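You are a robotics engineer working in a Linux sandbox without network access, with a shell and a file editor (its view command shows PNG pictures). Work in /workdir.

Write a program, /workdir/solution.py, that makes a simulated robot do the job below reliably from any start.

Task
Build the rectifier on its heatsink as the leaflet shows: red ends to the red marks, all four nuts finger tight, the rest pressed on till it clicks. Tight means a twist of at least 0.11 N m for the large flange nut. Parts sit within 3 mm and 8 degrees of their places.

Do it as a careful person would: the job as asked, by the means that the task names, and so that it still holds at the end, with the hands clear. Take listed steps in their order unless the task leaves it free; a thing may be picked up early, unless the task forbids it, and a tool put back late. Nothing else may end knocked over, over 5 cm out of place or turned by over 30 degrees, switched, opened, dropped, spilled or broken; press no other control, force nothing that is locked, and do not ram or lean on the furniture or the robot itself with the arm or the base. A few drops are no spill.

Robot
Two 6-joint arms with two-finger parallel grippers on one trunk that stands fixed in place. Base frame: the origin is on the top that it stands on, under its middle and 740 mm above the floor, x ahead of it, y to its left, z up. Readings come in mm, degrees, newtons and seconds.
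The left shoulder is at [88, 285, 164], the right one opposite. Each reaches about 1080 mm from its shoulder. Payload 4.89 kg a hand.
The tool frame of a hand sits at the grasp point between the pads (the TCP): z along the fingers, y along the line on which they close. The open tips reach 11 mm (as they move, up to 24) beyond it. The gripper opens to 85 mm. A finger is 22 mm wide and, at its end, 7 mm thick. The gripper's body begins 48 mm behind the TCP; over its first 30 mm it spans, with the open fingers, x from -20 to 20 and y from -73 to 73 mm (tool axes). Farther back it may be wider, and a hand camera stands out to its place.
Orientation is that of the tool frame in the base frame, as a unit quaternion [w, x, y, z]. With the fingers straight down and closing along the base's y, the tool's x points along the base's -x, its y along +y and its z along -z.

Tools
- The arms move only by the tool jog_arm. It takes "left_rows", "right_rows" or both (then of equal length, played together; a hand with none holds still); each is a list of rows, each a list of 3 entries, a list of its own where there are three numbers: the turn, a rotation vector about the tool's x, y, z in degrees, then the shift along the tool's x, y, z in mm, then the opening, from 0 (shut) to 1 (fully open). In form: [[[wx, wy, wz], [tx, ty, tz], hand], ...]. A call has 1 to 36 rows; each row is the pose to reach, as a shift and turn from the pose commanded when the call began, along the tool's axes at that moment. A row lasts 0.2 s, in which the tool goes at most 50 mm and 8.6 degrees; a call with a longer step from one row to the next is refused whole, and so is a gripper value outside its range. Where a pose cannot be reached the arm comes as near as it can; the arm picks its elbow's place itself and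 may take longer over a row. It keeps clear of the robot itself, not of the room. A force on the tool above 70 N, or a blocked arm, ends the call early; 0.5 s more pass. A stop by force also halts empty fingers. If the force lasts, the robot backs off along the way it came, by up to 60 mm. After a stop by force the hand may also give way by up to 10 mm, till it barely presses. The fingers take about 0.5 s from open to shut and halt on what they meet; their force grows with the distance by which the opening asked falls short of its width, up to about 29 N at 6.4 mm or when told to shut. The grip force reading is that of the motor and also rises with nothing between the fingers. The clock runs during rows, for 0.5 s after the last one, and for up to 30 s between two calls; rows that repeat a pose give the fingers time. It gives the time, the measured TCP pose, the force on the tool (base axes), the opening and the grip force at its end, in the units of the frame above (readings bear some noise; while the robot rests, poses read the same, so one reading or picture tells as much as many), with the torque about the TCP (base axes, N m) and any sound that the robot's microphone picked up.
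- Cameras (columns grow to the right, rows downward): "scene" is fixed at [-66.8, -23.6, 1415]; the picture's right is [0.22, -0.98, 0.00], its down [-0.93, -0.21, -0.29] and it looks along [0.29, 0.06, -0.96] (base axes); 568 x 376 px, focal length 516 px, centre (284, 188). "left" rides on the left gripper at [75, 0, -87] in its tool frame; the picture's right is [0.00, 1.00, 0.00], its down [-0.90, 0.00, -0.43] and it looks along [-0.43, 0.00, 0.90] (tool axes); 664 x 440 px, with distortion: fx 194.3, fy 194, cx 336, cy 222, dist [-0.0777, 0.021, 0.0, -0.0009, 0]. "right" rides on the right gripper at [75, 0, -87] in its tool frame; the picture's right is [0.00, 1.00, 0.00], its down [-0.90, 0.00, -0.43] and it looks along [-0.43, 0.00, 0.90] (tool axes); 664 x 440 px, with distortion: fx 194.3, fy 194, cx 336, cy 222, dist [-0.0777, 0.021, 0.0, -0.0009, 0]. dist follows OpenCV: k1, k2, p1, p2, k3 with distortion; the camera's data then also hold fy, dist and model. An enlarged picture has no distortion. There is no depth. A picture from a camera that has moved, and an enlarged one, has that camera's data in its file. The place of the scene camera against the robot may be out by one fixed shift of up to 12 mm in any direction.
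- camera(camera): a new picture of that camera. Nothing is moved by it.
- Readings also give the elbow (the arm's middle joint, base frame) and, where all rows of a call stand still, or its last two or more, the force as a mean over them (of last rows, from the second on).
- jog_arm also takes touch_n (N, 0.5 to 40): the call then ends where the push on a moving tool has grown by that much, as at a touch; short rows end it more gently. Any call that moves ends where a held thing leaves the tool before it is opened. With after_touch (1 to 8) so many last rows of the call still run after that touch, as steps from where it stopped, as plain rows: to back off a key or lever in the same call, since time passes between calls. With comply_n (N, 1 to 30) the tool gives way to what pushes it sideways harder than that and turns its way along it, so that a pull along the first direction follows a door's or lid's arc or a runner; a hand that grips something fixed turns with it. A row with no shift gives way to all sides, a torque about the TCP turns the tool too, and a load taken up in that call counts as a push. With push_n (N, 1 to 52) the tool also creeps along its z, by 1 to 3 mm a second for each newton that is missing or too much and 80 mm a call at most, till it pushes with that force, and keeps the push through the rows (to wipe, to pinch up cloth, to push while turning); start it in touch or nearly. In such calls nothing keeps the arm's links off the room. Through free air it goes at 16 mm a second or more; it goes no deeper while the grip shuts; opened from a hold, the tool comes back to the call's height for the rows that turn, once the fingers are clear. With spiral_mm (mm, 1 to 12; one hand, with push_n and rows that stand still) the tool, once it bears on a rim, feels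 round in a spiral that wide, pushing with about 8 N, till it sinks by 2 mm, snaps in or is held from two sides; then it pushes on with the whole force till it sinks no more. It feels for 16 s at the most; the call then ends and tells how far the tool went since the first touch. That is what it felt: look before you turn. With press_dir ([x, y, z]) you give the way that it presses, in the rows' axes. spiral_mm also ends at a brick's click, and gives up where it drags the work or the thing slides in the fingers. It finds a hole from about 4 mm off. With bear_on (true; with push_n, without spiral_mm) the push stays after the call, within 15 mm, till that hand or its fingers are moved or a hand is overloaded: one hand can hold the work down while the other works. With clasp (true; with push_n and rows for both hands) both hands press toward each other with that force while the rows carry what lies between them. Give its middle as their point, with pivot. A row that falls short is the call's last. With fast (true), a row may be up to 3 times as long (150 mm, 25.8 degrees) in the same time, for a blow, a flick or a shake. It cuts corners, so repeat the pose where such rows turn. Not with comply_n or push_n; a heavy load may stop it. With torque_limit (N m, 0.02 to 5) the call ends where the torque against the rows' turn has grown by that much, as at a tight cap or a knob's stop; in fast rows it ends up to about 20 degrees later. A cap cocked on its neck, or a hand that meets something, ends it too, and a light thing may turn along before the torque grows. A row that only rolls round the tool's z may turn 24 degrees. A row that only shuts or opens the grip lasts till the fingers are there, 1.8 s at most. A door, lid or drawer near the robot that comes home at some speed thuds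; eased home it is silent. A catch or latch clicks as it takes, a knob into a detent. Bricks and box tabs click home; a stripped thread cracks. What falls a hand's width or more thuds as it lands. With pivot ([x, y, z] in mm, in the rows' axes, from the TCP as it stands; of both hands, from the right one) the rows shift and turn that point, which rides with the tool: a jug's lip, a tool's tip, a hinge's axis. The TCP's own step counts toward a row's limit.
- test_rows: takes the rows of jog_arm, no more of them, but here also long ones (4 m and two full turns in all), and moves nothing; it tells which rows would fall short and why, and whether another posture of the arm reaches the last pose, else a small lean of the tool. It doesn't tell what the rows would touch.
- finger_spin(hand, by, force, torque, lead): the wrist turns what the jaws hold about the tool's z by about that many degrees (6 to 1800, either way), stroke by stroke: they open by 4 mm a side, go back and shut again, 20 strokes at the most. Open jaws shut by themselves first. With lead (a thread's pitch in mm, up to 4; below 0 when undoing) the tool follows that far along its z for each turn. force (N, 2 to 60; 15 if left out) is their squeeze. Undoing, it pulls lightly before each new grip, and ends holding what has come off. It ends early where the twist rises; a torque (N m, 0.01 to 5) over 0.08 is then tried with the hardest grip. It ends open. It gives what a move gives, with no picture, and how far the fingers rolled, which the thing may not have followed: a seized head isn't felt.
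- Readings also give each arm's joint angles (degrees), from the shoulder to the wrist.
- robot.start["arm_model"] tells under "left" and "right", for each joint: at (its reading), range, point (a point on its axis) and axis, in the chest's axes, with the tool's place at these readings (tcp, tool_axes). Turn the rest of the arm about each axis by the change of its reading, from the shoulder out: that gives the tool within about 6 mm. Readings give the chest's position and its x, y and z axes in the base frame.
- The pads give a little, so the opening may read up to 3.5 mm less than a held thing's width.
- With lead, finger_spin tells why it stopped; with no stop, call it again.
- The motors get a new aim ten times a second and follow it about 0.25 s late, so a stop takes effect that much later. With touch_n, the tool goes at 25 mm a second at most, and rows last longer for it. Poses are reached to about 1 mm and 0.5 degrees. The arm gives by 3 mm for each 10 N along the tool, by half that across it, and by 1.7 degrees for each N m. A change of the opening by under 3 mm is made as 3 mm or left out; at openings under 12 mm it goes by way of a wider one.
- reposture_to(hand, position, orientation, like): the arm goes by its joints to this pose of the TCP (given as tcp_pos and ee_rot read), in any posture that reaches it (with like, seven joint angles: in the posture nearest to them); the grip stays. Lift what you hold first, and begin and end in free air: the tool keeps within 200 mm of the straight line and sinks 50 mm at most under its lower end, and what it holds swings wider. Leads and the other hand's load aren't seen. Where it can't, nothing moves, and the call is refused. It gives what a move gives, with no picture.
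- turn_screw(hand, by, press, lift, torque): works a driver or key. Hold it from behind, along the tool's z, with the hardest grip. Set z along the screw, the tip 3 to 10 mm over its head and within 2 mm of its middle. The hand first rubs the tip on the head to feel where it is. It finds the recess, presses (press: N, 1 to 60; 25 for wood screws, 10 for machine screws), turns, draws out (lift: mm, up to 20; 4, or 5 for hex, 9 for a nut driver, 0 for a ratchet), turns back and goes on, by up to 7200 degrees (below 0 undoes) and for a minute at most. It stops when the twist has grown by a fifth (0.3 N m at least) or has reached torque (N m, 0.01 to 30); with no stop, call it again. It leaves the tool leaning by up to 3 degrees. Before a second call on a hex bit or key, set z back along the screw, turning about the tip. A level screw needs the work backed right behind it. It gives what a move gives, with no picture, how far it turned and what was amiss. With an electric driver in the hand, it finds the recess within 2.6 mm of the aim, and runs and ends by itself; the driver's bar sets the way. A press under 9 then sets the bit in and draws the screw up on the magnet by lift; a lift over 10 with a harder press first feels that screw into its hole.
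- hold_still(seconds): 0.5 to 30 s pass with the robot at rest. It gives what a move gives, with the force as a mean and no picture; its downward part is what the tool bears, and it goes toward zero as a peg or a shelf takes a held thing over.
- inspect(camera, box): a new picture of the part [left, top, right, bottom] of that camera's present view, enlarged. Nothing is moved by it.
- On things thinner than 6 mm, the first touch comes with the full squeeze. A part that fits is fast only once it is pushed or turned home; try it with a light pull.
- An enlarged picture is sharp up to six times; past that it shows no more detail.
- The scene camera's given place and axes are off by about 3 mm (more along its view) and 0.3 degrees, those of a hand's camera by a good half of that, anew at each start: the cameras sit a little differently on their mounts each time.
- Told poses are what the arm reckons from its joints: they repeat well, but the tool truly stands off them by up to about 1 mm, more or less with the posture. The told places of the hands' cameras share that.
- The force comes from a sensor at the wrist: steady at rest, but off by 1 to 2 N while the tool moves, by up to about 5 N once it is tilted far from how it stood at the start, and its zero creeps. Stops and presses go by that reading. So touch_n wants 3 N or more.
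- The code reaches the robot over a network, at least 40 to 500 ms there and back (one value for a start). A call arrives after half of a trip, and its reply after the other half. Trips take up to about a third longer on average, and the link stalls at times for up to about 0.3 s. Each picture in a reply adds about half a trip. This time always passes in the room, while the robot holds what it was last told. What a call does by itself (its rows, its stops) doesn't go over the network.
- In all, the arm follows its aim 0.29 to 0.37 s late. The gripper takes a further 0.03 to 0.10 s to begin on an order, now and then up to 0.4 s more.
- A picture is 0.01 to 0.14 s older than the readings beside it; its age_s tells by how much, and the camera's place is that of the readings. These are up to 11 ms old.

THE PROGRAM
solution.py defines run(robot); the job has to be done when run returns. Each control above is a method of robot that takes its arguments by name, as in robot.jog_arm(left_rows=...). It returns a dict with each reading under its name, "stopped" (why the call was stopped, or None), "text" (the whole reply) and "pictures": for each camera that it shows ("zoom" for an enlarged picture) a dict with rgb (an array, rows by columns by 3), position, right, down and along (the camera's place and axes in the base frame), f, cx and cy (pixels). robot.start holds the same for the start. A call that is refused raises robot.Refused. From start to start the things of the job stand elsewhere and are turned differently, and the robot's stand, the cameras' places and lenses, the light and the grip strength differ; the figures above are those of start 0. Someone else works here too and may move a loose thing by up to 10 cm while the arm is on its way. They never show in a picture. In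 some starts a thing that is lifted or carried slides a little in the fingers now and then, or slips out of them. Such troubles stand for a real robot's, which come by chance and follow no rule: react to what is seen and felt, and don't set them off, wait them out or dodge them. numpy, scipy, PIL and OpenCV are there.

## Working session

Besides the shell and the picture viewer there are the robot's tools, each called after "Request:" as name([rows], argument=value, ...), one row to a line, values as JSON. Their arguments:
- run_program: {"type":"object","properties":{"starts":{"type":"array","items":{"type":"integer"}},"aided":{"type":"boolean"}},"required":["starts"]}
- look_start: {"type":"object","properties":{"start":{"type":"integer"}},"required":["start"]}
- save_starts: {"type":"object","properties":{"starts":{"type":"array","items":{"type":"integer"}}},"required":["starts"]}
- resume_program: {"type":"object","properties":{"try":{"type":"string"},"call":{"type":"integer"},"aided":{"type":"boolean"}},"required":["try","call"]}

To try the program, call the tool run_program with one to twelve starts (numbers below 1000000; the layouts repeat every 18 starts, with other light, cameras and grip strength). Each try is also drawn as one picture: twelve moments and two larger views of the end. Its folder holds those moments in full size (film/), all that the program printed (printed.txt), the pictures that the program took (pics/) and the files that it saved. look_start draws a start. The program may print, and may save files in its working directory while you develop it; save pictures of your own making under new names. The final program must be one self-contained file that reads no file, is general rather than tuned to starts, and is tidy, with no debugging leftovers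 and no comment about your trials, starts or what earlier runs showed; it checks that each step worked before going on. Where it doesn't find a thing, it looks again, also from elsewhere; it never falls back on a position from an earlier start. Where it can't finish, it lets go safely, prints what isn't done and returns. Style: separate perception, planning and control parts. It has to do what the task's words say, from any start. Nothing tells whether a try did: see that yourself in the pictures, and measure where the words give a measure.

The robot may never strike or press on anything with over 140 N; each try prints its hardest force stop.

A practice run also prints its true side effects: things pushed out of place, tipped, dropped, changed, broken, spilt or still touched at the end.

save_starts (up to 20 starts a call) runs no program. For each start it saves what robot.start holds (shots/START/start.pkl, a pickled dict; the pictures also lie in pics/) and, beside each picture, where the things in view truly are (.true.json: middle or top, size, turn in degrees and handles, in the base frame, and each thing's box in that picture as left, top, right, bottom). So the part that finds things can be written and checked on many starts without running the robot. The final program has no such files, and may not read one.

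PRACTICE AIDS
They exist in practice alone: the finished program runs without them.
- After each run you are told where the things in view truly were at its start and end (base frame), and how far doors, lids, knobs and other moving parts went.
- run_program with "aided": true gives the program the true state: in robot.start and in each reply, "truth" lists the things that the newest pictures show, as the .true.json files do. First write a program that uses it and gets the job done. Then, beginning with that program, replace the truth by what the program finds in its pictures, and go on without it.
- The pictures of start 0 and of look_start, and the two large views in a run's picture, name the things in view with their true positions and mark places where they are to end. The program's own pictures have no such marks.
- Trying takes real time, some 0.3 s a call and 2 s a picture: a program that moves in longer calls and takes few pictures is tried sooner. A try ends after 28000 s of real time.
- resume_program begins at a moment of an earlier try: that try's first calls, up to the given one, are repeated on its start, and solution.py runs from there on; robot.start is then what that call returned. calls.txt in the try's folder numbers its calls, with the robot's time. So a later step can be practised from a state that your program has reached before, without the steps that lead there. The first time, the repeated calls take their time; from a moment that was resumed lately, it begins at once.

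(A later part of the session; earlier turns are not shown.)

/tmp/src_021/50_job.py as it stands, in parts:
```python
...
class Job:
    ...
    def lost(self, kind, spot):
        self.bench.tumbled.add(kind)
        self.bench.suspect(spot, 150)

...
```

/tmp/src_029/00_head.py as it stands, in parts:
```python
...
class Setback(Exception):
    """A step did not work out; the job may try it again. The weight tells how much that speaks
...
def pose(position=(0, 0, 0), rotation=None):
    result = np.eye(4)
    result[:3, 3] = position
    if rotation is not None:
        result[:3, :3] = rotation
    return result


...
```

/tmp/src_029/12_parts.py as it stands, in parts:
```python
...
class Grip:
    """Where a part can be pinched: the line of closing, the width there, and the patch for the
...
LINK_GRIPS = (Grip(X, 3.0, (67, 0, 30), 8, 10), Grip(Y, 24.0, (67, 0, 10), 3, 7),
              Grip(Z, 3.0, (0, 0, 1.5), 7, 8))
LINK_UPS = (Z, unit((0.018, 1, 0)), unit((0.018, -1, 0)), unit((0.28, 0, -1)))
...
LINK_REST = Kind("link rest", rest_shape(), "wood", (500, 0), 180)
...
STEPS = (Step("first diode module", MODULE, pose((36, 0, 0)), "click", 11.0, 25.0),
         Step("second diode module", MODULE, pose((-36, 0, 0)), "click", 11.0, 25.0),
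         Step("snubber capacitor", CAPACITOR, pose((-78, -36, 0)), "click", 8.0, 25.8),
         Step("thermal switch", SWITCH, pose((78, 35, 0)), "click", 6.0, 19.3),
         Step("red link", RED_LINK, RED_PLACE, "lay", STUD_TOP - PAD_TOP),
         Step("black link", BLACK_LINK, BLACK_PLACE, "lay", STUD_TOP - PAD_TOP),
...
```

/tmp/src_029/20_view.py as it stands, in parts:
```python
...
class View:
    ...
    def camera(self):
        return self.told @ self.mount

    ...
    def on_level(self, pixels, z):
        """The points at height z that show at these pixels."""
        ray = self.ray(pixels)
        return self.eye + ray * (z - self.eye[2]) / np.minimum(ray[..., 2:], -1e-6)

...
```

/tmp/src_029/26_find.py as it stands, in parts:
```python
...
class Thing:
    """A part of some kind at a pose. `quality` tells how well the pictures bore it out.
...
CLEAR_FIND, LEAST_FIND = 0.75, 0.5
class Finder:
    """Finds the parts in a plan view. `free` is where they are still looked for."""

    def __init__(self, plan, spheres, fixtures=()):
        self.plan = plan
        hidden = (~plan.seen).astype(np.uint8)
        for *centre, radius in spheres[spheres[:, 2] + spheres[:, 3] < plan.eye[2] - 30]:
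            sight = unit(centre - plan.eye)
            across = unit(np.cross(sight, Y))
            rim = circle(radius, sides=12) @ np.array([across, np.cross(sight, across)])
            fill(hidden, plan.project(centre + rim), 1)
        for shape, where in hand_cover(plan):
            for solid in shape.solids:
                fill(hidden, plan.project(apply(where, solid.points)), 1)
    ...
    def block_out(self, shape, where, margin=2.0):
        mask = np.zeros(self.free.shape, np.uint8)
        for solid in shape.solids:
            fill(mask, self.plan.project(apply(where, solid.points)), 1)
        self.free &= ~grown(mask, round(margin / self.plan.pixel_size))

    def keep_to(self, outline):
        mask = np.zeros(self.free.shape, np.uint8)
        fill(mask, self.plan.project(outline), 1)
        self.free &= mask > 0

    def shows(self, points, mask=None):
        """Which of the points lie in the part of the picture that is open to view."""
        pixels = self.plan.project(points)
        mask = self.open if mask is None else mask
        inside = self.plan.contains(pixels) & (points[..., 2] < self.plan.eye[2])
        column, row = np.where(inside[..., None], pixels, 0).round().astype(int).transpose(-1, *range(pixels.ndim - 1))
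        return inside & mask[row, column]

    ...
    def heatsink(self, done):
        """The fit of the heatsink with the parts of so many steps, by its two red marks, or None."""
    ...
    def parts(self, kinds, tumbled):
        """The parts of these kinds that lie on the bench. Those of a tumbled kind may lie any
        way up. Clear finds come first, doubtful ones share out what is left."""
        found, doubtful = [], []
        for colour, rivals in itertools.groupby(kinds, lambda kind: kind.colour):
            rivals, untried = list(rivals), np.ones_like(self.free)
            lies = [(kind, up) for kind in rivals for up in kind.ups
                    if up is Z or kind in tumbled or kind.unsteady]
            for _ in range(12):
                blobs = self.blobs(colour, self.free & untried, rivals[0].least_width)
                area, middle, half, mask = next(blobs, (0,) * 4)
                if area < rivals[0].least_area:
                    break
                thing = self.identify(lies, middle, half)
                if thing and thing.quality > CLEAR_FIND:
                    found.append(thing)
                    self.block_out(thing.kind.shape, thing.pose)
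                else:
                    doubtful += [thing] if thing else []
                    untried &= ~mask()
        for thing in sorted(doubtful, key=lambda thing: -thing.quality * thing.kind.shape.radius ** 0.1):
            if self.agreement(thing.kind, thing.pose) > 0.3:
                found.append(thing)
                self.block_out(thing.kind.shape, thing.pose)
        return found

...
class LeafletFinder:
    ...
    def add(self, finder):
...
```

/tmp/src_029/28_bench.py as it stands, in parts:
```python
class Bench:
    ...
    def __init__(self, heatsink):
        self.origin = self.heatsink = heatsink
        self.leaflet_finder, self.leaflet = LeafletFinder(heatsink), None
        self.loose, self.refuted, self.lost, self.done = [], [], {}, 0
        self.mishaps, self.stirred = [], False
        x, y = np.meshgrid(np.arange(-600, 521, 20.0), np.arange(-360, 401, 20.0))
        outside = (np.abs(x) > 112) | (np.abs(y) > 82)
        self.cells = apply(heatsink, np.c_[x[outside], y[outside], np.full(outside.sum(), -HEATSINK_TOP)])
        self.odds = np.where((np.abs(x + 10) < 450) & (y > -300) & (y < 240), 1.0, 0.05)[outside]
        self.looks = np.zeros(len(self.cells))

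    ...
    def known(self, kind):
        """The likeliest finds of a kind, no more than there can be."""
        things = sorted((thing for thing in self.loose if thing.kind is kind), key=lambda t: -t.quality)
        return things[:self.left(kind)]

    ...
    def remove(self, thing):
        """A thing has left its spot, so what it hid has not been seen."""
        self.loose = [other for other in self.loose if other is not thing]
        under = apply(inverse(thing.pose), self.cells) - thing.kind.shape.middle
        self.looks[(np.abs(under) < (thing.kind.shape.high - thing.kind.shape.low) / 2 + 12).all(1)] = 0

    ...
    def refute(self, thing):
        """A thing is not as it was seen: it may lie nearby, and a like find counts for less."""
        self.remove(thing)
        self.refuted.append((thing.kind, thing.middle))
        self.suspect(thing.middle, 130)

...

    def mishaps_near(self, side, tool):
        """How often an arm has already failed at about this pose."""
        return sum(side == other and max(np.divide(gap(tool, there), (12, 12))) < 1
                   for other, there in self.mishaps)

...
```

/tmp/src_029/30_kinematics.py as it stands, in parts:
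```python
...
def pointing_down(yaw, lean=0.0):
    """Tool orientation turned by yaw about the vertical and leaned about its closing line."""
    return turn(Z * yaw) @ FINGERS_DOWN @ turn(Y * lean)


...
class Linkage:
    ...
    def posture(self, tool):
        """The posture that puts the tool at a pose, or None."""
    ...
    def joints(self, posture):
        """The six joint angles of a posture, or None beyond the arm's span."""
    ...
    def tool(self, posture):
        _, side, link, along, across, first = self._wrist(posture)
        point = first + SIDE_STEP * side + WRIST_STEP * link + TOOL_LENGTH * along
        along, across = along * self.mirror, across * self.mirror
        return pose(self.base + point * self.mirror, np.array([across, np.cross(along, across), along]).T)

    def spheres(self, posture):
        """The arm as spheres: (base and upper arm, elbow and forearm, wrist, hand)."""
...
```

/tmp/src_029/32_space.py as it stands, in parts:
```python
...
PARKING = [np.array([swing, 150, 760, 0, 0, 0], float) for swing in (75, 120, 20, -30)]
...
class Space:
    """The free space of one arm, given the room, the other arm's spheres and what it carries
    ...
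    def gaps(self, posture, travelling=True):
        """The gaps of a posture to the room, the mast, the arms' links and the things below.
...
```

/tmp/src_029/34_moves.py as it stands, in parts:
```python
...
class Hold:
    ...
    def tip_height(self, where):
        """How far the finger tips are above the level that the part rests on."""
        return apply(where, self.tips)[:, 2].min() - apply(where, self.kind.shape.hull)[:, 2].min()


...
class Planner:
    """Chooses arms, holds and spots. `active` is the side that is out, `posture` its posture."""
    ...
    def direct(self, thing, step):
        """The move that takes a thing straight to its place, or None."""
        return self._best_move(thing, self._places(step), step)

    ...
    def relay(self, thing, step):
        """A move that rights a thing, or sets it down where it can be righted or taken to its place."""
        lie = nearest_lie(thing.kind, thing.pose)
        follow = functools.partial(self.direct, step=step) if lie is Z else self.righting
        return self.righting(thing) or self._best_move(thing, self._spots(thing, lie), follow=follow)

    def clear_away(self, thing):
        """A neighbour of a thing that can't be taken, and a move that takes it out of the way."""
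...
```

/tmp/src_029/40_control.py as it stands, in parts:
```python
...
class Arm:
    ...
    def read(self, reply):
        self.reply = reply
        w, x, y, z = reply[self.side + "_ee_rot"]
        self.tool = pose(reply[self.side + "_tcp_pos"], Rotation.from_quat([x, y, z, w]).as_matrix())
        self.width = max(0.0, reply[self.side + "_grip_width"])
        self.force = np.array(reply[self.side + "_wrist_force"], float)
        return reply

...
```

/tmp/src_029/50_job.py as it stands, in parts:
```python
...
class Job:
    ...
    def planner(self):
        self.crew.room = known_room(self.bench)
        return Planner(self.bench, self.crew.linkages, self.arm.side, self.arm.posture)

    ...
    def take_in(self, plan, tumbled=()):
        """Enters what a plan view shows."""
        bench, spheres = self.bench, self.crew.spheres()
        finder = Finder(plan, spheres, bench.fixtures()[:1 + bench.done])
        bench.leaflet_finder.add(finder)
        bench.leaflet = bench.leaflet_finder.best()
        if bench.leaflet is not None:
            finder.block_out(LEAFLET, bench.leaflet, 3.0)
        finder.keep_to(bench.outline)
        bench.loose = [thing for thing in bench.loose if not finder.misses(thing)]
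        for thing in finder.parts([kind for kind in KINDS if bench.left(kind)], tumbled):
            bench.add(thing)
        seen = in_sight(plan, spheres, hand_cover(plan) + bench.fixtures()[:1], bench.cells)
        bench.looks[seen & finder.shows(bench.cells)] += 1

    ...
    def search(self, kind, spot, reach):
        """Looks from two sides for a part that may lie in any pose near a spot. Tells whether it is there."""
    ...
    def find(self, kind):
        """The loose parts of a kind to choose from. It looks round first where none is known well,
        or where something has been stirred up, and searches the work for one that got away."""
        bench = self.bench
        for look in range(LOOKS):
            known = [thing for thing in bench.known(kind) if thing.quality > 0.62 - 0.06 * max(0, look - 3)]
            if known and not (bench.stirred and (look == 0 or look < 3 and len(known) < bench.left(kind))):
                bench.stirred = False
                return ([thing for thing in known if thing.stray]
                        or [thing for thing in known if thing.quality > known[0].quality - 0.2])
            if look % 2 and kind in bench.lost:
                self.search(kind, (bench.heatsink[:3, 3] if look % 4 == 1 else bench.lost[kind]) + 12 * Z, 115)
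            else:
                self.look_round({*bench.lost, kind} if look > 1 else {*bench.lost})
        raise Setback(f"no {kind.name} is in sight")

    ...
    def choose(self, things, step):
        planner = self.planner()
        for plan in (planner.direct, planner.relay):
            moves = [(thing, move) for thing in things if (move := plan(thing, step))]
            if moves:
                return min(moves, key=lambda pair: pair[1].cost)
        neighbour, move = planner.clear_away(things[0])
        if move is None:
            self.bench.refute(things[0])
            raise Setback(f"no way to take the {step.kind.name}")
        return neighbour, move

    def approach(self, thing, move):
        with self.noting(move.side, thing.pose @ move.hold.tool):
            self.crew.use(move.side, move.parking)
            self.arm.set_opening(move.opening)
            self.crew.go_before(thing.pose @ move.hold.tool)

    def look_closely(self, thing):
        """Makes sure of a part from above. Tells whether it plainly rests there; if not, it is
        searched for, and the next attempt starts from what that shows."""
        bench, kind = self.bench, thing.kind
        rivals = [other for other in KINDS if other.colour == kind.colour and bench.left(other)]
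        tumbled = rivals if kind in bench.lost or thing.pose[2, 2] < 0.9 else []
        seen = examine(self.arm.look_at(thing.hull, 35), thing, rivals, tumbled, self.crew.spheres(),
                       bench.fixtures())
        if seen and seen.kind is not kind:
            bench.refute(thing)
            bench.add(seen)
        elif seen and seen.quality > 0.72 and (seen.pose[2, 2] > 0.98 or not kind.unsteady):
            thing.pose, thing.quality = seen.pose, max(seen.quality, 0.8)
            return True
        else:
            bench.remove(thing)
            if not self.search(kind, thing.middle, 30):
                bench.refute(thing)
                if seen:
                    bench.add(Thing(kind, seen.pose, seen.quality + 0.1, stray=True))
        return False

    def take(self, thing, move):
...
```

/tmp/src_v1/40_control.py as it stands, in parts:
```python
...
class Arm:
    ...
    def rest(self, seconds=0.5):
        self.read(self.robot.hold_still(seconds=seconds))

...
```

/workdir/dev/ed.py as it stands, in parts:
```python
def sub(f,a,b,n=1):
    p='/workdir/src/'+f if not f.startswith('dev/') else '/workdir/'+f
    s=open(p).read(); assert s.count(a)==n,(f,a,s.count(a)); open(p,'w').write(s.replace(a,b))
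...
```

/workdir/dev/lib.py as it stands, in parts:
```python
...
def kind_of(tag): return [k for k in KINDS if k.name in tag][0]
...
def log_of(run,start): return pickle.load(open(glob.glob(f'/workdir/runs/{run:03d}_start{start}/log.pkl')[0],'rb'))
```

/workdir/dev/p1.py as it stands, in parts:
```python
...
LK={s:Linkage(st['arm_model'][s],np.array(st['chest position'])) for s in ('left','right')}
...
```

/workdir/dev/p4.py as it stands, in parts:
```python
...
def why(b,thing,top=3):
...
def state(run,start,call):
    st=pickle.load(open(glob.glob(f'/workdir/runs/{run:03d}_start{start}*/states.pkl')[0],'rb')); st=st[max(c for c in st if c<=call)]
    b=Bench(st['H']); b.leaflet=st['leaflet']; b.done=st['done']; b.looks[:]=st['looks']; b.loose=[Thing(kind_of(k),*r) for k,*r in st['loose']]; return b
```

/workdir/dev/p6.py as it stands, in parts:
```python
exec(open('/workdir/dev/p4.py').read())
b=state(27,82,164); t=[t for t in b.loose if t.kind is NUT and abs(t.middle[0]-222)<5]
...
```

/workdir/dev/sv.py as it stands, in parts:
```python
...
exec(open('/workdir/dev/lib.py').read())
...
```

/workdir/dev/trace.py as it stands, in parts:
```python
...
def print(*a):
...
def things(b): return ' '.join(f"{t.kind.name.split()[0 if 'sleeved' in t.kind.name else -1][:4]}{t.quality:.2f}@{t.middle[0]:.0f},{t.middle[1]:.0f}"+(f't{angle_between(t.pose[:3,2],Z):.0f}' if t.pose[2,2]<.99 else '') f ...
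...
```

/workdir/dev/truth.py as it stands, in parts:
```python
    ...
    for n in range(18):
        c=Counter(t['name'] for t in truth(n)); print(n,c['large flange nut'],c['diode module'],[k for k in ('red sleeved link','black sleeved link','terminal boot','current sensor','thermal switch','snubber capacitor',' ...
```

View /workdir/v/a.png

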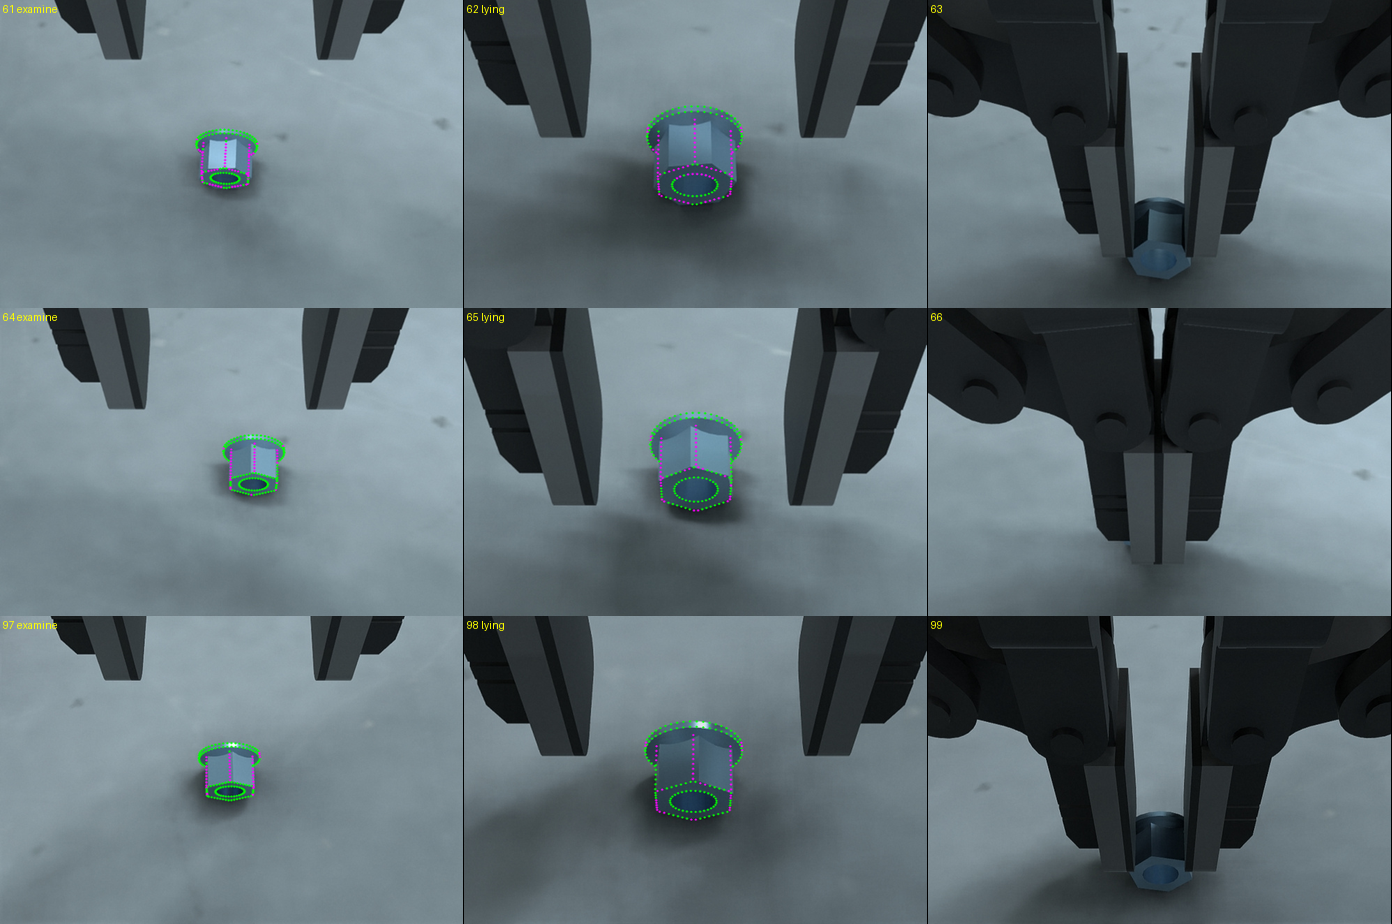

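```bash
cd /workdir; python3 - <<'E'
exec(open('/workdir/dev/ed.py').read())
sub('12_parts.py','''              Grip(Z, 3.0, (0, 0, 1.5), 7, 8))''','''              Grip(Z, 3.0, (0, 0, 1.5), 7, 8),
              *(Grip(Y, 20.0, (x, 0, 1.0), 6, 2.5, 0.85) for x in (14, -8, 34)))''')
sub('26_find.py','''    """Finds the parts in a plan view. `free` is where they are still looked for."""

    def __init__(self, plan, spheres, fixtures=()):
        self.plan = plan
''','''    """Finds the parts in a plan view. `free` is where they are still looked for, and `riddles`
    are the patches (colour, area, spot) that no part explains well."""

    def __init__(self, plan, spheres, fixtures=()):
        self.plan, self.riddles = plan, []
''')
sub('26_find.py','''    def keep_to(self, outline):''','''    def claim(self, thing):
        """Blocks out a thing, but not a link that lies on its rest."""
        above = self.free & (self.maps["copper"] > 0.55) & (thing.kind is LINK_REST)
        self.block_out(thing.kind.shape, thing.pose)
        self.free |= above

    def keep_to(self, outline):''')
sub('26_find.py','''                    found.append(thing)
                    self.block_out(thing.kind.shape, thing.pose)
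                else:
                    doubtful += [thing] if thing else []
''','''                    found.append(thing)
                    self.claim(thing)
                else:
                    doubtful += [thing] if thing else []
                    self.riddles.append((colour, area, self.plan.on_level(middle, 12.0)))
''')
sub('26_find.py','''                found.append(thing)
                self.block_out(thing.kind.shape, thing.pose)
        return found''','''                found.append(thing)
                self.claim(thing)
        return found''')
sub('28_bench.py','''        self.mishaps, self.stirred = [], False
''','''        self.mishaps, self.riddles, self.searched, self.stirred = [], [], [], False
''')
sub('28_bench.py','''    def mishaps_near(self''','''    def next_riddle(self, kind):
        """The spot, not yet searched, of the unexplained patch that is most like a part, or None."""
        size = np.prod((kind.shape.high - kind.shape.low)[:2])
        taken = [spot for other, spot in self.searched if other is kind]
        taken += [thing.middle for thing in self.loose if thing.quality > CLEAR_FIND and thing.kind.grips]
        riddles = [(abs(math.log(area / size)), spot) for colour, area, spot in self.riddles
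                   if colour == kind.colour and all(np.linalg.norm(spot - other) > 25 for other in taken)]
        unlikeness, spot = min(riddles, key=lambda riddle: riddle[0], default=(math.inf, None))
        if unlikeness > 1.5:
            return None
        self.searched.append((kind, spot))
        return spot

    def mishaps_near(self''')
sub('50_job.py','''            bench.add(thing)
        seen = in_sight''','''            bench.add(thing)
        bench.riddles = [riddle for riddle in bench.riddles if not finder.shows(riddle[2])] + finder.riddles
        seen = in_sight''')
sub('50_job.py','''        or where something has been stirred up, and searches the work for one that got away."""''','''        or where something has been stirred up; in between it searches where one may have got to."""''')
sub('50_job.py','''            if look % 2 and kind in bench.lost:
                self.search(kind, (bench.heatsink[:3, 3] if look % 4 == 1 else bench.lost[kind]) + 12 * Z, 115)
            else:''','''            if look in (1, 3) and kind in bench.lost:
                self.search(kind, (bench.heatsink[:3, 3] if look == 1 else bench.lost[kind]) + 12 * Z, 115)
            elif look in (3, 5, 7) and (spot := bench.next_riddle(kind)) is not None:
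                self.search(kind, spot, 30)
            else:''')
sub('50_job.py','''        neighbour, move = planner.clear_away(things[0])
        if move is None:
            self.bench.refute(things[0])
            raise Setback(f"no way to take the {step.kind.name}")
        return neighbour, move
''','''        neighbour, move = planner.clear_away(things[0])
        if move is None:
            self.reconsider(things[0])
            raise Setback(f"no way to take the {step.kind.name}")
        return neighbour, move

    def reconsider(self, thing):
        """Searches for a part that may not lie as it seemed to. Tells whether it is there."""
        self.bench.remove(thing)
        found = self.search(thing.kind, thing.middle, 30)
        if not found:
            self.bench.refute(thing)
        return found
''')
sub('50_job.py','''        else:
            bench.remove(thing)
            if not self.search(kind, thing.middle, 30):
                bench.refute(thing)
                if seen:
                    bench.add(Thing(kind, seen.pose, seen.quality + 0.1, stray=True))
''','''        elif not self.reconsider(thing) and seen:
            bench.add(Thing(kind, seen.pose, seen.quality + 0.1, stray=True))
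''')
E
cat > dev/q6.py <<'E'
exec(open('/workdir/dev/p4.py').read())
b=state(29,124,424); b.done=4
t=b.known(kind_of('red sleeved link'))[0]; print(t.middle,t.stray); why(b,t,5)
P=Planner(b,LK,'right',LK['right'].posture(pose((275,-60,390),pointing_down(0)))); t0=time.time()
m=P.direct(t,STEPS[4]) or P.relay(t,STEPS[4]); print(m.side,t.kind.grips.index(m.hold.grip),m.cost,m.opening,m.goal[:3,3],m.goal[2,:3],m.hold.tool[:3,3],m.hold.tip_height(m.goal),time.time()-t0)
E
python3 dev/q6.py; python3 dev/p1.py 0 5 9 12 16 17; for s in 108 112 123 117; do echo == $s; python3 dev/tv.py 29 $s 0 2000 | grep -B7 -A2 "PRINT.*: [a-ce-z]" | cut -c1-260; done
```

```text
0 True mod:r13g2L15>relay[186. 390.][315. 305.](3s) mod:r1 mod:r1 cap:l2 swi:l0 lin:l2L5 lin:l1 1:l0 2:l0 3:l0 4:l0 boo:l1g1 sen:l1g1
5 True mod:r1 mod:r4g1 cap:r1 swi:r0 lin:r1g1 lin:r10>relay[439. 287.][ 367. -165.] lin:l8L45 1:l0 2:l0 3:l7L15>relay[91. 67.][336. -96.](3s) 3:l0 4:l0 boo:l1 sen:l1g1
9 True mod:l21g1L45>relay[125. 532.][346.  14.] mod:l1 mod:l2g1 cap:r2 swi:r0 lin:r8L15>relay[241. 461.][346.  74.] lin:r0 lin:l16L30>relay[453. 601.][346.  14.] lin:l2 1:r2 2:r0 3:l10 4:l0 boo:l1 sen:r9L15>relay[ 98. 282.][346.  14.] sen:r0
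12 True mod:r1 mod:l2 cap:l1 swi:l0 lin:l2L5 lin:r4L5 1:r1 2:r0 3:r0 nut 4 UNKNOWN boo:r0 sen:r0
16 True mod:r11g1L15>relay[187. 357.][395. -56.] mod:r1 mod:r2g1 cap:r1 swi:r0 lin:r22g1L35>relay[297. 298.][416. -76.](4s) lin:r1 lin:l4 1:l1 2:l0 3:l0 4:l0 boo:l7g1 sen:l1g1
17 True mod:r4g1 mod:r1 cap:r0 swi:r0 lin:r1 lin:l3 1:l0 2:l0 3:l0 4:l0 boo:l0 sen:l1
== 108
[ 92.9] move second mod mod [185.5 390.8 18.2] right park 0 grip 2 open 50 cost 13.0 lean 15 [314.6 306.0 -0.3]
[ 100.3] examine 29 mod [185.5 390.8 18.2] (0.76 ([0.2 -0.9 0.2] [0.1 0.1 0.1]) up [-0.0 -0.0 1.0])
[ 100.3] move second mod mod [185.8 389.8 18.4] right park 0 grip 2 open 50 cost 12.2 lean 15 [314.6 306.0 -0.3]
[ 104.0] lying 30 0.72 ([0.0 -0.0 0.0] [0.0 0.1 -0.0])
[ 108.5] #62 r 6 {touch_n: 7.0} [198.6 374.9 28.8] F [-0.3 0.3 1.4] w 50.4
[ 113.6] held 31 0.54 ([6.9 -0.0 17.3] [0.6 36.9 -0.0])
[ 125.5] #69 r 8 {touch_n: 4.0} [292.1 287.1 52.3] F [-0.7 0.2 -0.6] w 34.4 stopped in row 7 (right hand): the arm was blocked (forearm on something outside); the com the right forearm leant on something up to 78 N hardest press of base trunk or arm so far: 77
[ 125.5] PRINT second mod: the spot for the part is not free
[ 125.5] held 32 0.61 ([3.8 -0.0 4.9] [-0.0 13.2 -0.1])
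[ 128.7] #71 r 2 {} [292.6 286.6 111.0] F [-0.4 0.6 -1.0] w 34.4 the right forearm leant on something up to 17 N hardest press of base trunk or arm so far: 77 N stops so far: 1
== 112
[ 79.0] move second mod mod [187.8 408.6 18.2] right park 0 grip 2 open 50 cost 13.0 lean 15 [335.0 -54.8 -0.3]
[ 83.5] examine 29 mod [187.8 408.6 18.2] (0.76 ([-0.3 0.3 0.1] [0.0 0.1 0.1]) up [0.0 -0.0 1.0])
[ 83.5] move second mod mod [187.5 409.0 18.4] right park 0 grip 2 open 50 cost 12.9 lean 15 [335.0 -54.8 -0.3]
[ 87.2] lying 30 0.73 ([-0.0 0.3 0.2] [0.0 0.0 -0.0])
[ 91.1] #61 r 6 {touch_n: 7.0} [202.2 396.3 28.3] F [0.8 -0.3 0.4] w 50.4
[ 94.8] held 31 0.58 ([7.0 0.0 15.1] [0.9 39.2 0.0])
[ 102.6] #65 r 20 {} [314.2 -77.0 179.5] F [2.9 3.0 0.7] w 34.0 right hand out of reach approached as far as the arm can: row 18 (row 18: the arm would meet the robots body; short by 5.0 mm and 0.0 degrees)
[ 102.6] PRINT second mod: the right arm fell short of its pose
[ 102.6] held 32 0.66 ([-0.0 0.0 0.2] [0.1 0.1 -0.1])
[ 108.9] PRINT second mod: the right arm fell short of its pose
[ 108.9] held 33 0.57 ([4.5 -0.1 3.8] [-0.7 12.2 0.3])
[ 115.9] #70 r 16 {touch_n: 4.0} [351.3 -118.7 79.0] F [0.2 -0.5 0.7] w 34.0
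--
[ 122.7] known blac0.86@456,261 red0.87@267,536 capa0.86@169,88 boot0.87@407,1 nut0.88@343,38 modu0.85@336,-136 rest0.92@410,460 sens0.84@209,-109 nut0.88@255,27 nut0.84@416,68 nut0.88@419,351 swit0.70@463,92 leaflet [530.7 224.7] unseen 0.24
[ 122.7] move second mod mod [335.5 -135.5 18.2] right park 0 grip 0 open 50 cost 1.4 lean 0 final
[ 135.6] examine 43 mod [335.5 -135.5 18.2] (0.86 ([-0.1 0.6 0.1] [-0.2 0.2 -0.3]) up [-0.0 0.0 1.0])
[ 135.6] move second mod mod [335.4 -134.8 18.3] right park 0 grip 0 open 50 cost 0.9 lean 0 final
[ 139.4] lying 44 0.77 ([0.2 -0.2 0.1] [0.0 -0.0 0.0])
[ 143.2] #89 r 6 {touch_n: 7.0} [335.4 -135.2 31.0] F [0.0 -0.3 0.5] w 50.4
[ 147.1] #91 r 3 {} [335.4 -135.3 95.4] F [-0.4 -0.3 0.4] w 0.0 stopped in row 3 (right hand): the held thing left the tool; the commanded pose is now the
[ 147.1] PRINT second mod: the part has left the fingers
[ 147.1] == attempt second mod after call 91
[ 150.2] plan view 45 right [274.2 -14.9 389.9] 0 [ 155. -235.] [515. 45.] 4
--
[1049.6] move terminal boot terminal boot [407.7 1.9 13.7] left park 0 grip 0 open 44 cost 0.7 lean 0 final
[1052.7] examine 109 terminal boot [407.7 1.9 13.7] (0.87 ([-0.9 1.5 0.1] [-0.0 -0.0 -0.4]) up [0.0 0.0 1.0])
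[1052.7] move terminal boot terminal boot [406.8 3.5 13.8] left park 0 grip 0 open 44 cost 0.3 lean 0 final
[1055.6] lying 110 0.92 ([-0.0 -0.0 0.1] [-0.0 -0.0 -0.0])
[1059.5] #310 l 6 {touch_n: 7.0} [406.7 3.4 32.4] F [-0.3 -0.7 -0.1] w 44.4
[1062.3] held 111 0.75 ([-0.3 -0.1 0.4] [0.1 0.1 0.0])
[1065.4] #314 l 13 {} [338.0 96.4 161.9] F [-0.2 -1.2 -0.4] w 0.0 stopped in row 9 (left hand): the held thing left the tool; the commanded pose is now the heard: thud
[1065.4] PRINT terminal boot: the part has left the fingers
[1065.4] == attempt terminal boot after call 314
[1068.6] plan view 112 left [274.3 105.8 389.7] 0 [ -5. -235.] [536. 606.] 8
== 123
[ 193.3] #120 r 7 {touch_n: 7.0} [364.2 124.1 44.8] F [0.1 0.9 0.7] w 19.6
[ 195.9] held 49 0.89 ([0.3 0.0 0.0] [0.2 0.0 0.1])
[ 198.7] work 50 0.77 1882 ([0.6 -1.6 -0.4] [0.0 -0.1 0.1]) [265.7 174.3 45.0]
[ 198.7] held 51 0.9 ([0.0 0.0 -0.0] [0.1 -0.1 0.0])
[ 200.8] held 52 0.9 ([0.0 0.0 -0.0] [0.0 -0.0 0.0])
[ 200.8] work 52 0.76 1616 ([0.1 0.2 -0.0] [0.0 0.0 -0.0]) [265.9 174.5 45.0]
[ 204.3] #130 r 10 {touch_n: 4.0} [246.9 89.4 126.5] F [0.2 1.3 -0.5] w 2.9 TOUCH r6
[ 204.3] PRINT red link: it does not go over the studs
[ 204.3] held 53 0.88 ([0.0 0.0 -0.2] [-0.1 -0.0 -0.0])
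[ 212.5] #134 r 14 {touch_n: 4.0} [424.5 -172.9 44.8] F [-0.3 1.0 1.8] w 2.9 TOUCH r14
--
[ 257.0] == attempt black link after call 166
[ 257.0] move black link black link [429.1 411.7 21.1] left park 0 grip 1 open 40 cost 2.0 lean 0 final
[ 261.8] examine 64 black link [429.1 411.7 21.1] (0.85 ([0.2 0.4 0.0] [0.2 -0.0 0.1]) up [-0.0 -0.0 1.0])
[ 261.8] move black link black link [429.4 412.1 21.2] left park 0 grip 1 open 40 cost 1.7 lean 0 final
[ 264.0] lying 65 0.87 ([0.2 0.0 0.0] [0.0 0.0 0.0])
[ 267.3] #172 l 5 {touch_n: 7.0} [421.1 345.9 28.1] F [-0.3 -0.3 0.1] w 40.0
[ 269.8] #174 l 3 {} [421.0 345.7 91.8] F [-0.8 0.0 0.1] w 0.0 stopped in row 3 (left hand): the held thing left the tool; the commanded pose is now the
[ 269.8] PRINT black link: the part has left the fingers
[ 269.8] == attempt black link after call 174
[ 273.4] plan view 66 left [334.8 295.0 390.3] 0 [ 25. -225.] [527. 656.] 8
== 117
[ 249.5] == attempt red link after call 157
[ 249.5] move red link red link [345.3 72.5 20.7] right park 0 grip 0 open 19 cost 0.2 lean 0 final
[ 250.9] examine 56 red link [345.3 72.5 20.7] (0.81 ([-0.1 0.4 -0.0] [-0.1 -0.1 0.1]) up [0.0 -0.0 1.0])
[ 250.9] move red link red link [345.2 73.0 20.6] right park 0 grip 0 open 19 cost 0.3 lean 0 final
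[ 253.5] lying 57 0.93 ([-0.1 -0.3 -0.1] [-0.1 -0.0 -0.0])
[ 257.2] #163 r 7 {touch_n: 7.0} [392.2 26.0 44.4] F [0.2 -0.1 0.3] w 18.8
[ 260.2] #165 r 3 {} [392.1 26.0 109.0] F [-0.4 0.0 -0.5] w 0.0 stopped in row 3 (right hand): the held thing left the tool; the commanded pose is now the
[ 260.2] PRINT red link: the part has left the fingers
[ 260.2] == attempt red link after call 165
[ 263.6] plan view 58 right [333.5 274.5 389.9] 0 [ 6. -147.] [526. 752.] 8
--
[ 927.9] examine 115 nut [-11.3 116.9 5.5] (0.94 ([-1.0 2.5 0.0] [-0.0 0.0 51.7]) up [-0.0 -0.0 1.0])
[ 927.9] move nut 4 nut [-12.4 119.5 5.5] left park 0 grip 5 open 31 cost 0.1 lean 0 final
[ 931.1] lying 116 0.91 ([0.1 -0.0 -0.0] [-0.0 0.0 -0.3])
[ 934.3] #325 l 4 {touch_n: 7.0} [-12.9 119.1 28.4] F [1.4 -1.1 0.2] w 31.2
[ 937.0] held 117 0.93 ([-0.0 -0.0 -0.2] [-0.0 -0.0 0.0])
[ 941.3] work 118 0.81 2339 ([0.3 0.3 0.2] [-0.0 0.0 0.0]) [264.1 274.6 45.7]
[ 941.3] held 119 0.55 ([-2.2 -0.1 3.1] [-0.0 6.0 -0.2])
[ 941.3] PRINT nut 4: the nut has slid in the fingers
[ 941.3] held 120 0.59 ([0.0 0.0 -0.0] [-0.0 -0.0 -0.0])
[ 950.9] #335 l 14 {touch_n: 4.0} [381.2 211.8 28.2] F [1.2 -0.1 0.9] w 13.2 TOUCH r14Traceback (most recent call last):
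  File "/workdir/dev/q6.py", line 3, in <module>
    t=b.known(kind_of('red sleeved link'))[0]; print(t.middle,t.stray); why(b,t,5)
      ~~~~~~~~~~~~~~~~~~~~~~~~~~~~~~~~~~~~^^^
IndexError: list index out of range
```

```bash
cd /workdir; grep -l "leant\|blocked" runs/02[1-9]_*/trace.txt; grep -h "leant\|blocked" runs/029_*/trace.txt | cut -c1-420; grep -c "would meet" runs/029_*/trace.txt; sed -n 66,74p runs/029_start108/calls.txt | cut -c1-250; cat > dev/q8.py <<'E'
exec(open('/workdir/dev/p4.py').read())
L=log_of(29,108); b=state(29,108,60); b.done=1
P=Planner(b,LK,'right',PARKING[0]); S=Space(LK['right'],P.room,P.parked['right',0])
for n in (31,32):
    T=L[n]['view']['tool']; p=LK['right'].posture(T); print(n,T[:3,3],T[:3,2],p,LK['right'].joints(p),S.gaps(p,False))
    for nm,g in zip(('upper','fore','wrist'),LK['right'].spheres(p)): print(nm,[ (s[:3].round().tolist(),s[3]) for s in g[::2]])
E
python3 dev/q8.py; python3 dev/sv.py 29 108 30 31 32 33
```

```text
runs/028_start74/trace.txt
runs/029_start108/trace.txt
[ 125.5]   #69 jog_arm r 8 {'touch_n': 4.0} [292.1, 287.1, 52.3] F [-0.7, 0.2, -0.6] w 34.4 stopped in row 7 (right hand): the arm was blocked (forearm on something outside); the com the right forearm leant on something, up to 78 N hardest press of base, trunk or arm so far: 77 N stops so far: 1
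[ 128.7]   #71 jog_arm r 2 {} [292.6, 286.6, 111.0] F [-0.4, 0.6, -1.0] w 34.4  the right forearm leant on something, up to 17 N hardest press of base, trunk or arm so far: 77 N stops so far: 1
runs/029_start108/trace.txt:0
runs/029_start112/trace.txt:1
runs/029_start113/trace.txt:0
runs/029_start115/trace.txt:0
runs/029_start116/trace.txt:0
runs/029_start117/trace.txt:0
runs/029_start119/trace.txt:0
runs/029_start120/trace.txt:0
runs/029_start121/trace.txt:0
runs/029_start123/trace.txt:0
runs/029_start124/trace.txt:0
runs/029_start125/trace.txt:0
66 114.2 s inspect
67 121.5 s jog_arm
68 123.2 s jog_arm
69 125.5 s jog_arm
70 126.0 s inspect
71 128.7 s jog_arm
72 132.9 s jog_arm
73 137.4 s jog_arm
74 138.9 s jog_arm
31 [198.2  375.71  92.86] [-0.17  0.21 -0.96] [ 66.38 654.6  148.53  -7.53 -13.91 -63.66] [ 66.38  44.04  69.58 121.14  76.09 -63.66] [284.84  72.51 130.28  12.22  53.1 ]
upper [([60.0, -420.0, 0.0], np.float64(74.0)), ([60.0, -420.0, 97.0], np.float64(74.0)), ([60.0, -420.0, 184.0], np.float64(58.0)), ([-13.0, -388.0, 164.0], np.float64(61.0)), ([-85.0, -357.0, 164.0], np.float64(61.0)), ([-55.0, -338.0, 195.0], np.float64(53.0)), ([-31.0, -284.0, 256.0], np.float64(53.0)), ([-7.0, -229.0, 317.0], np.float64(53.0)), ([16.0, -175.0, 378.0], np.float64(53.0)), ([40.0, -121.0, 439.0], np.float64(53.0))]
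fore [([160.0, -141.0, 470.0], np.float64(58.0)), ([81.0, -107.0, 470.0], np.float64(58.0)), ([172.0, -147.0, 470.0], np.float64(41.0)), ([198.0, -87.0, 441.0], np.float64(41.0)), ([224.0, -27.0, 413.0], np.float64(41.0)), ([250.0, 33.0, 384.0], np.float64(41.0)), ([277.0, 93.0, 355.0], np.float64(41.0)), ([303.0, 153.0, 327.0], np.float64(41.0))]
wrist [([328.0, 177.0, 313.0], np.float64(42.0)), ([264.0, 205.0, 313.0], np.float64(42.0)), ([199.0, 233.0, 313.0], np.float64(42.0)), ([203.0, 242.0, 314.0], np.float64(42.0)), ([227.0, 297.0, 322.0], np.float64(42.0)), ([243.0, 320.0, 345.0], np.float64(42.0)), ([232.0, 333.0, 287.0], np.float64(42.0))]
32 [291.27 286.54  52.22] [ 0.55  0.58 -0.6 ] [ 66.66 496.34 -44.28 -51.27  15.92  14.08] [ 66.66  45.63 104.95 201.85 105.92  14.08] [243.96  37.74  97.76  85.68  -4.85]
upper [([60.0, -420.0, 0.0], np.float64(74.0)), ([60.0, -420.0, 97.0], np.float64(74.0)), ([60.0, -420.0, 184.0], np.float64(58.0)), ([-13.0, -389.0, 164.0], np.float64(61.0)), ([-85.0, -358.0, 164.0], np.float64(61.0)), ([-55.0, -338.0, 194.0], np.float64(53.0)), ([-31.0, -282.0, 253.0], np.float64(53.0)), ([-7.0, -226.0, 313.0], np.float64(53.0)), ([18.0, -170.0, 372.0], np.float64(53.0)), ([42.0, -114.0, 432.0], np.float64(53.0))]
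fore [([162.0, -133.0, 461.0], np.float64(58.0)), ([82.0, -99.0, 461.0], np.float64(58.0)), ([174.0, -138.0, 461.0], np.float64(41.0)), ([188.0, -106.0, 399.0], np.float64(41.0)), ([202.0, -74.0, 337.0], np.float64(41.0)), ([216.0, -42.0, 275.0], np.float64(41.0)), ([229.0, -10.0, 213.0], np.float64(41.0)), ([243.0, 22.0, 151.0], np.float64(41.0))]
wrist [([262.0, 33.0, 120.0], np.float64(42.0)), ([198.0, 61.0, 120.0], np.float64(42.0)), ([134.0, 89.0, 120.0], np.float64(42.0)), ([136.0, 94.0, 128.0], np.float64(42.0)), ([151.0, 129.0, 174.0], np.float64(42.0)), ([147.0, 135.0, 210.0], np.float64(42.0)), ([180.0, 169.0, 174.0], np.float64(42.0))]
```

View /workdir/v/a.png

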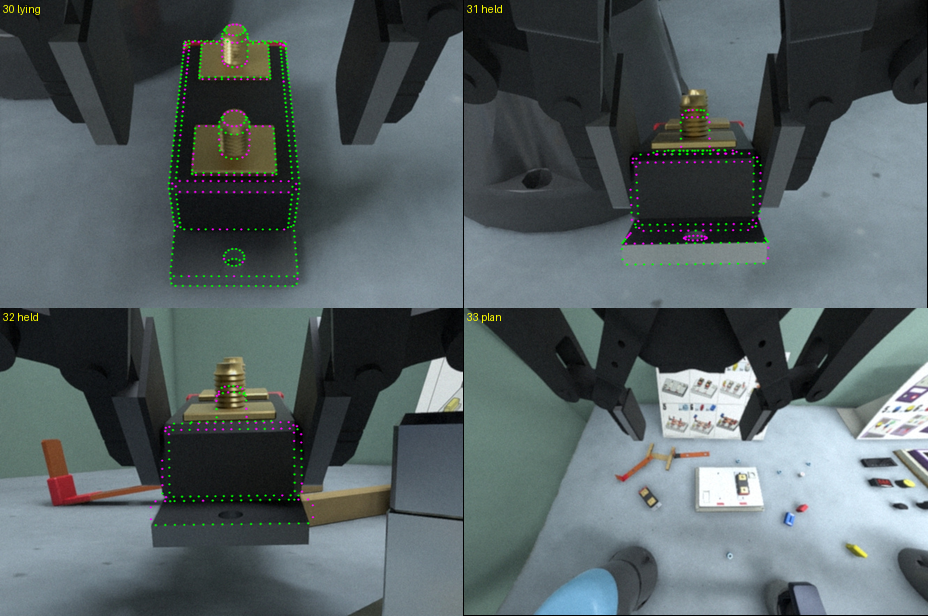

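```bash
cd /workdir; grep -B4 -A3 "leant\|blocked" runs/028_start74/trace.txt | cut -c1-400; cat > solution.py <<'E'
def run(robot):
    print(robot.start['text'])
    robot.camera(camera='scene')
    robot.inspect(camera='scene', box=[120,120,420,320])
    robot.camera(camera='left')
    robot.inspect(camera='left', box=[200,100,500,300])
E
```

```text
[ 416.5] == attempt nut 1 after call 336
[ 416.5] move nut 1 large flange nut [436.75, -94.51, 7.54] left park 0 grip 8 open 34 cost 12.5 lean 13 [453.09, -215.5, 6.2]
[ 418.3]  examine 155 large flange nut [436.75, -94.51, 7.54] (0.8, ([2.49, 3.44, 0.07], [-98.88, 61.78, 24.57]), 'up', [0.0, 0.97, -0.23])
[ 418.3] move nut 1 large flange nut [439.24, -91.07, 7.61] left park 0 grip 6 open 34 cost 12.1 lean 43 [432.74, 45.49, 6.14]
[ 422.2]   #340 jog_arm l 2 {} [458.2, -103.4, 45.1] F [0.4, 0.1, 1.2] w 34.0  the left forearm leant on something, up to 11 N
[ 422.2]  lying 156 0.62 ([0.24, 0.5, -0.01], [0.0, 0.0, 0.34])
[ 425.1]   #343 jog_arm l 5 {'touch_n': 7.0} [444.7, -93.9, 26.5] F [0.5, 0.0, 1.8] w 34.0 
[ 426.2]   CLOSED 157 w 17.2 [0.7, 0.1, 1.8]
```

Request:
resume_program(try="029_start108", call=69)

```text
start 108: the program ran to its end; ended at 129 s after 4 calls; force stops 0; side effects: rect diode is still touched; rect diode is still touched; picture: runs/030_start108/film.png
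truly, at the start (base frame, mm): red sleeved link middle [389.0, 455.0, 32.0], turned 129.0 degrees; black sleeved link middle [451.0, 250.0, 21.0], turned 94.0 degrees; diode module middle [186.0, 390.0, 18.0], turned -138.0 degrees; large flange nut middle [376.0, -82.0, 6.0], turned 52.0 degrees; large flange nut middle [113.0, 136.0, 6.0], turned 118.0 degrees; diode module middle [154.0, 227.0, 18.0], turned 63.0 degrees; large flange nut middle [409.0, -212.0, 6.0], turned 65.0 degrees; large flange nut middle [422.0, 71.0, 6.0], turned 23.0 degrees; terminal boot middle [243.0, -121.0, 14.0], turned -146.0 degrees; current sensor middle [211.0, -71.0, 9.0], turned 59.0 degrees; thermal switch middle [364.0, -161.0, 10.0], turned 39.0 degrees; snubber capacitor middle [121.0, -246.0, 13.0], turned -53.0 degrees; leaflet middle [623.0, 157.0, 133.0], turned -91.0 degrees; link rest middle [442.0, 376.0, 7.0], turned -101.0 degrees; finned heatsink middle [315.0, 125.0, 33.0], turned -90.0 degrees
truly, at the end (base frame, mm): red sleeved link middle [389.0, 455.0, 32.0], turned 129.0 degrees; black sleeved link middle [451.0, 250.0, 21.0], turned 94.0 degrees; diode module middle [313.0, 308.0, 46.0], turned 134.0 degrees; large flange nut middle [376.0, -82.0, 6.0], turned 52.0 degrees; large flange nut middle [113.0, 136.0, 6.0], turned 118.0 degrees; diode module middle [315.0, 89.0, 64.0], turned -90.0 degrees; large flange nut middle [422.0, 71.0, 6.0], turned 23.0 degrees; terminal boot middle [243.0, -121.0, 14.0], turned -146.0 degrees; current sensor middle [211.0, -71.0, 9.0], turned 59.0 degrees; snubber capacitor middle [121.0, -246.0, 13.0], turned -53.0 degrees; finned heatsink middle [315.0, 125.0, 33.0], turned -90.0 degrees; link rest middle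 [442.0, 376.0, 7.0], turned -101.0 degrees; leaflet middle [623.0, 157.0, 133.0], turned -91.0 degrees
clock: 125.5
left_tcp_pos: [-4.5, 144.4, 682.6]
left_ee_rot: [0.0, 0.609, 0.793, -0.002]
left_wrist_force: [-0.3, -0.3, -0.2]
left_ft_torque: [0.05, -0.04, -0.02]
left_grip_width: 85.3
left_finger_force: 0.0
left_joint angles: [74.7, -6.7, 0.0, 37.0, 30.4, 89.8, -0.3]
left_elbow: [40.0, 465.9, 586.0]
right_tcp_pos: [291.8, 287.1, 52.3]
right_ee_rot: [0.407, -0.342, 0.827, 0.182]
right_wrist_force: [-0.7, 0.2, -0.6]
right_ft_torque: [-0.11, 0.1, -0.04]
right_grip_width: 34.4
right_finger_force: 38.3
right_joint angles: [66.6, 45.6, 0.0, 104.8, 201.7, 106.0, 14.0]
right_elbow: [173.9, -138.0, 461.0]
right joints allow a turn about the tool's z of: [160.0, -190.0]
the right forearm leant on something, up to 78 N
chest position: [-0.1, -0.0, 164.0]
chest axes: [[1.0, 0.0, 0.0001], [0.0, 1.0, 0.0], [-0.0001, 0.0, 1.0]]
hardest press of base, trunk or arm so far: 77 N
stops so far: 1
stopped in row 7 (right hand): the arm was blocked (forearm on something outside); the commanded pose is now the measured one
```

```bash
cd /workdir; ls runs/030_start108/pics; python3 - <<'E'
from PIL import Image
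import glob
fs=[f for f in sorted(glob.glob('/workdir/runs/030_start108/pics/*.png'))][-4:]
W=Image.new('RGB',(1330,890))
for k,f in enumerate(fs): W.paste(Image.open(f),((k%2)*665,(k//2)*445))
W.save('/workdir/v/a.png'); print(fs)
E
```

```text
087_scene.json
087_scene.png
088_zoom.json
088_zoom.png
089_left.json
089_left.png
090_zoom.json
090_zoom.png
['/workdir/runs/030_start108/pics/087_scene.png', '/workdir/runs/030_start108/pics/088_zoom.png', '/workdir/runs/030_start108/pics/089_left.png', '/workdir/runs/030_start108/pics/090_zoom.png']
```

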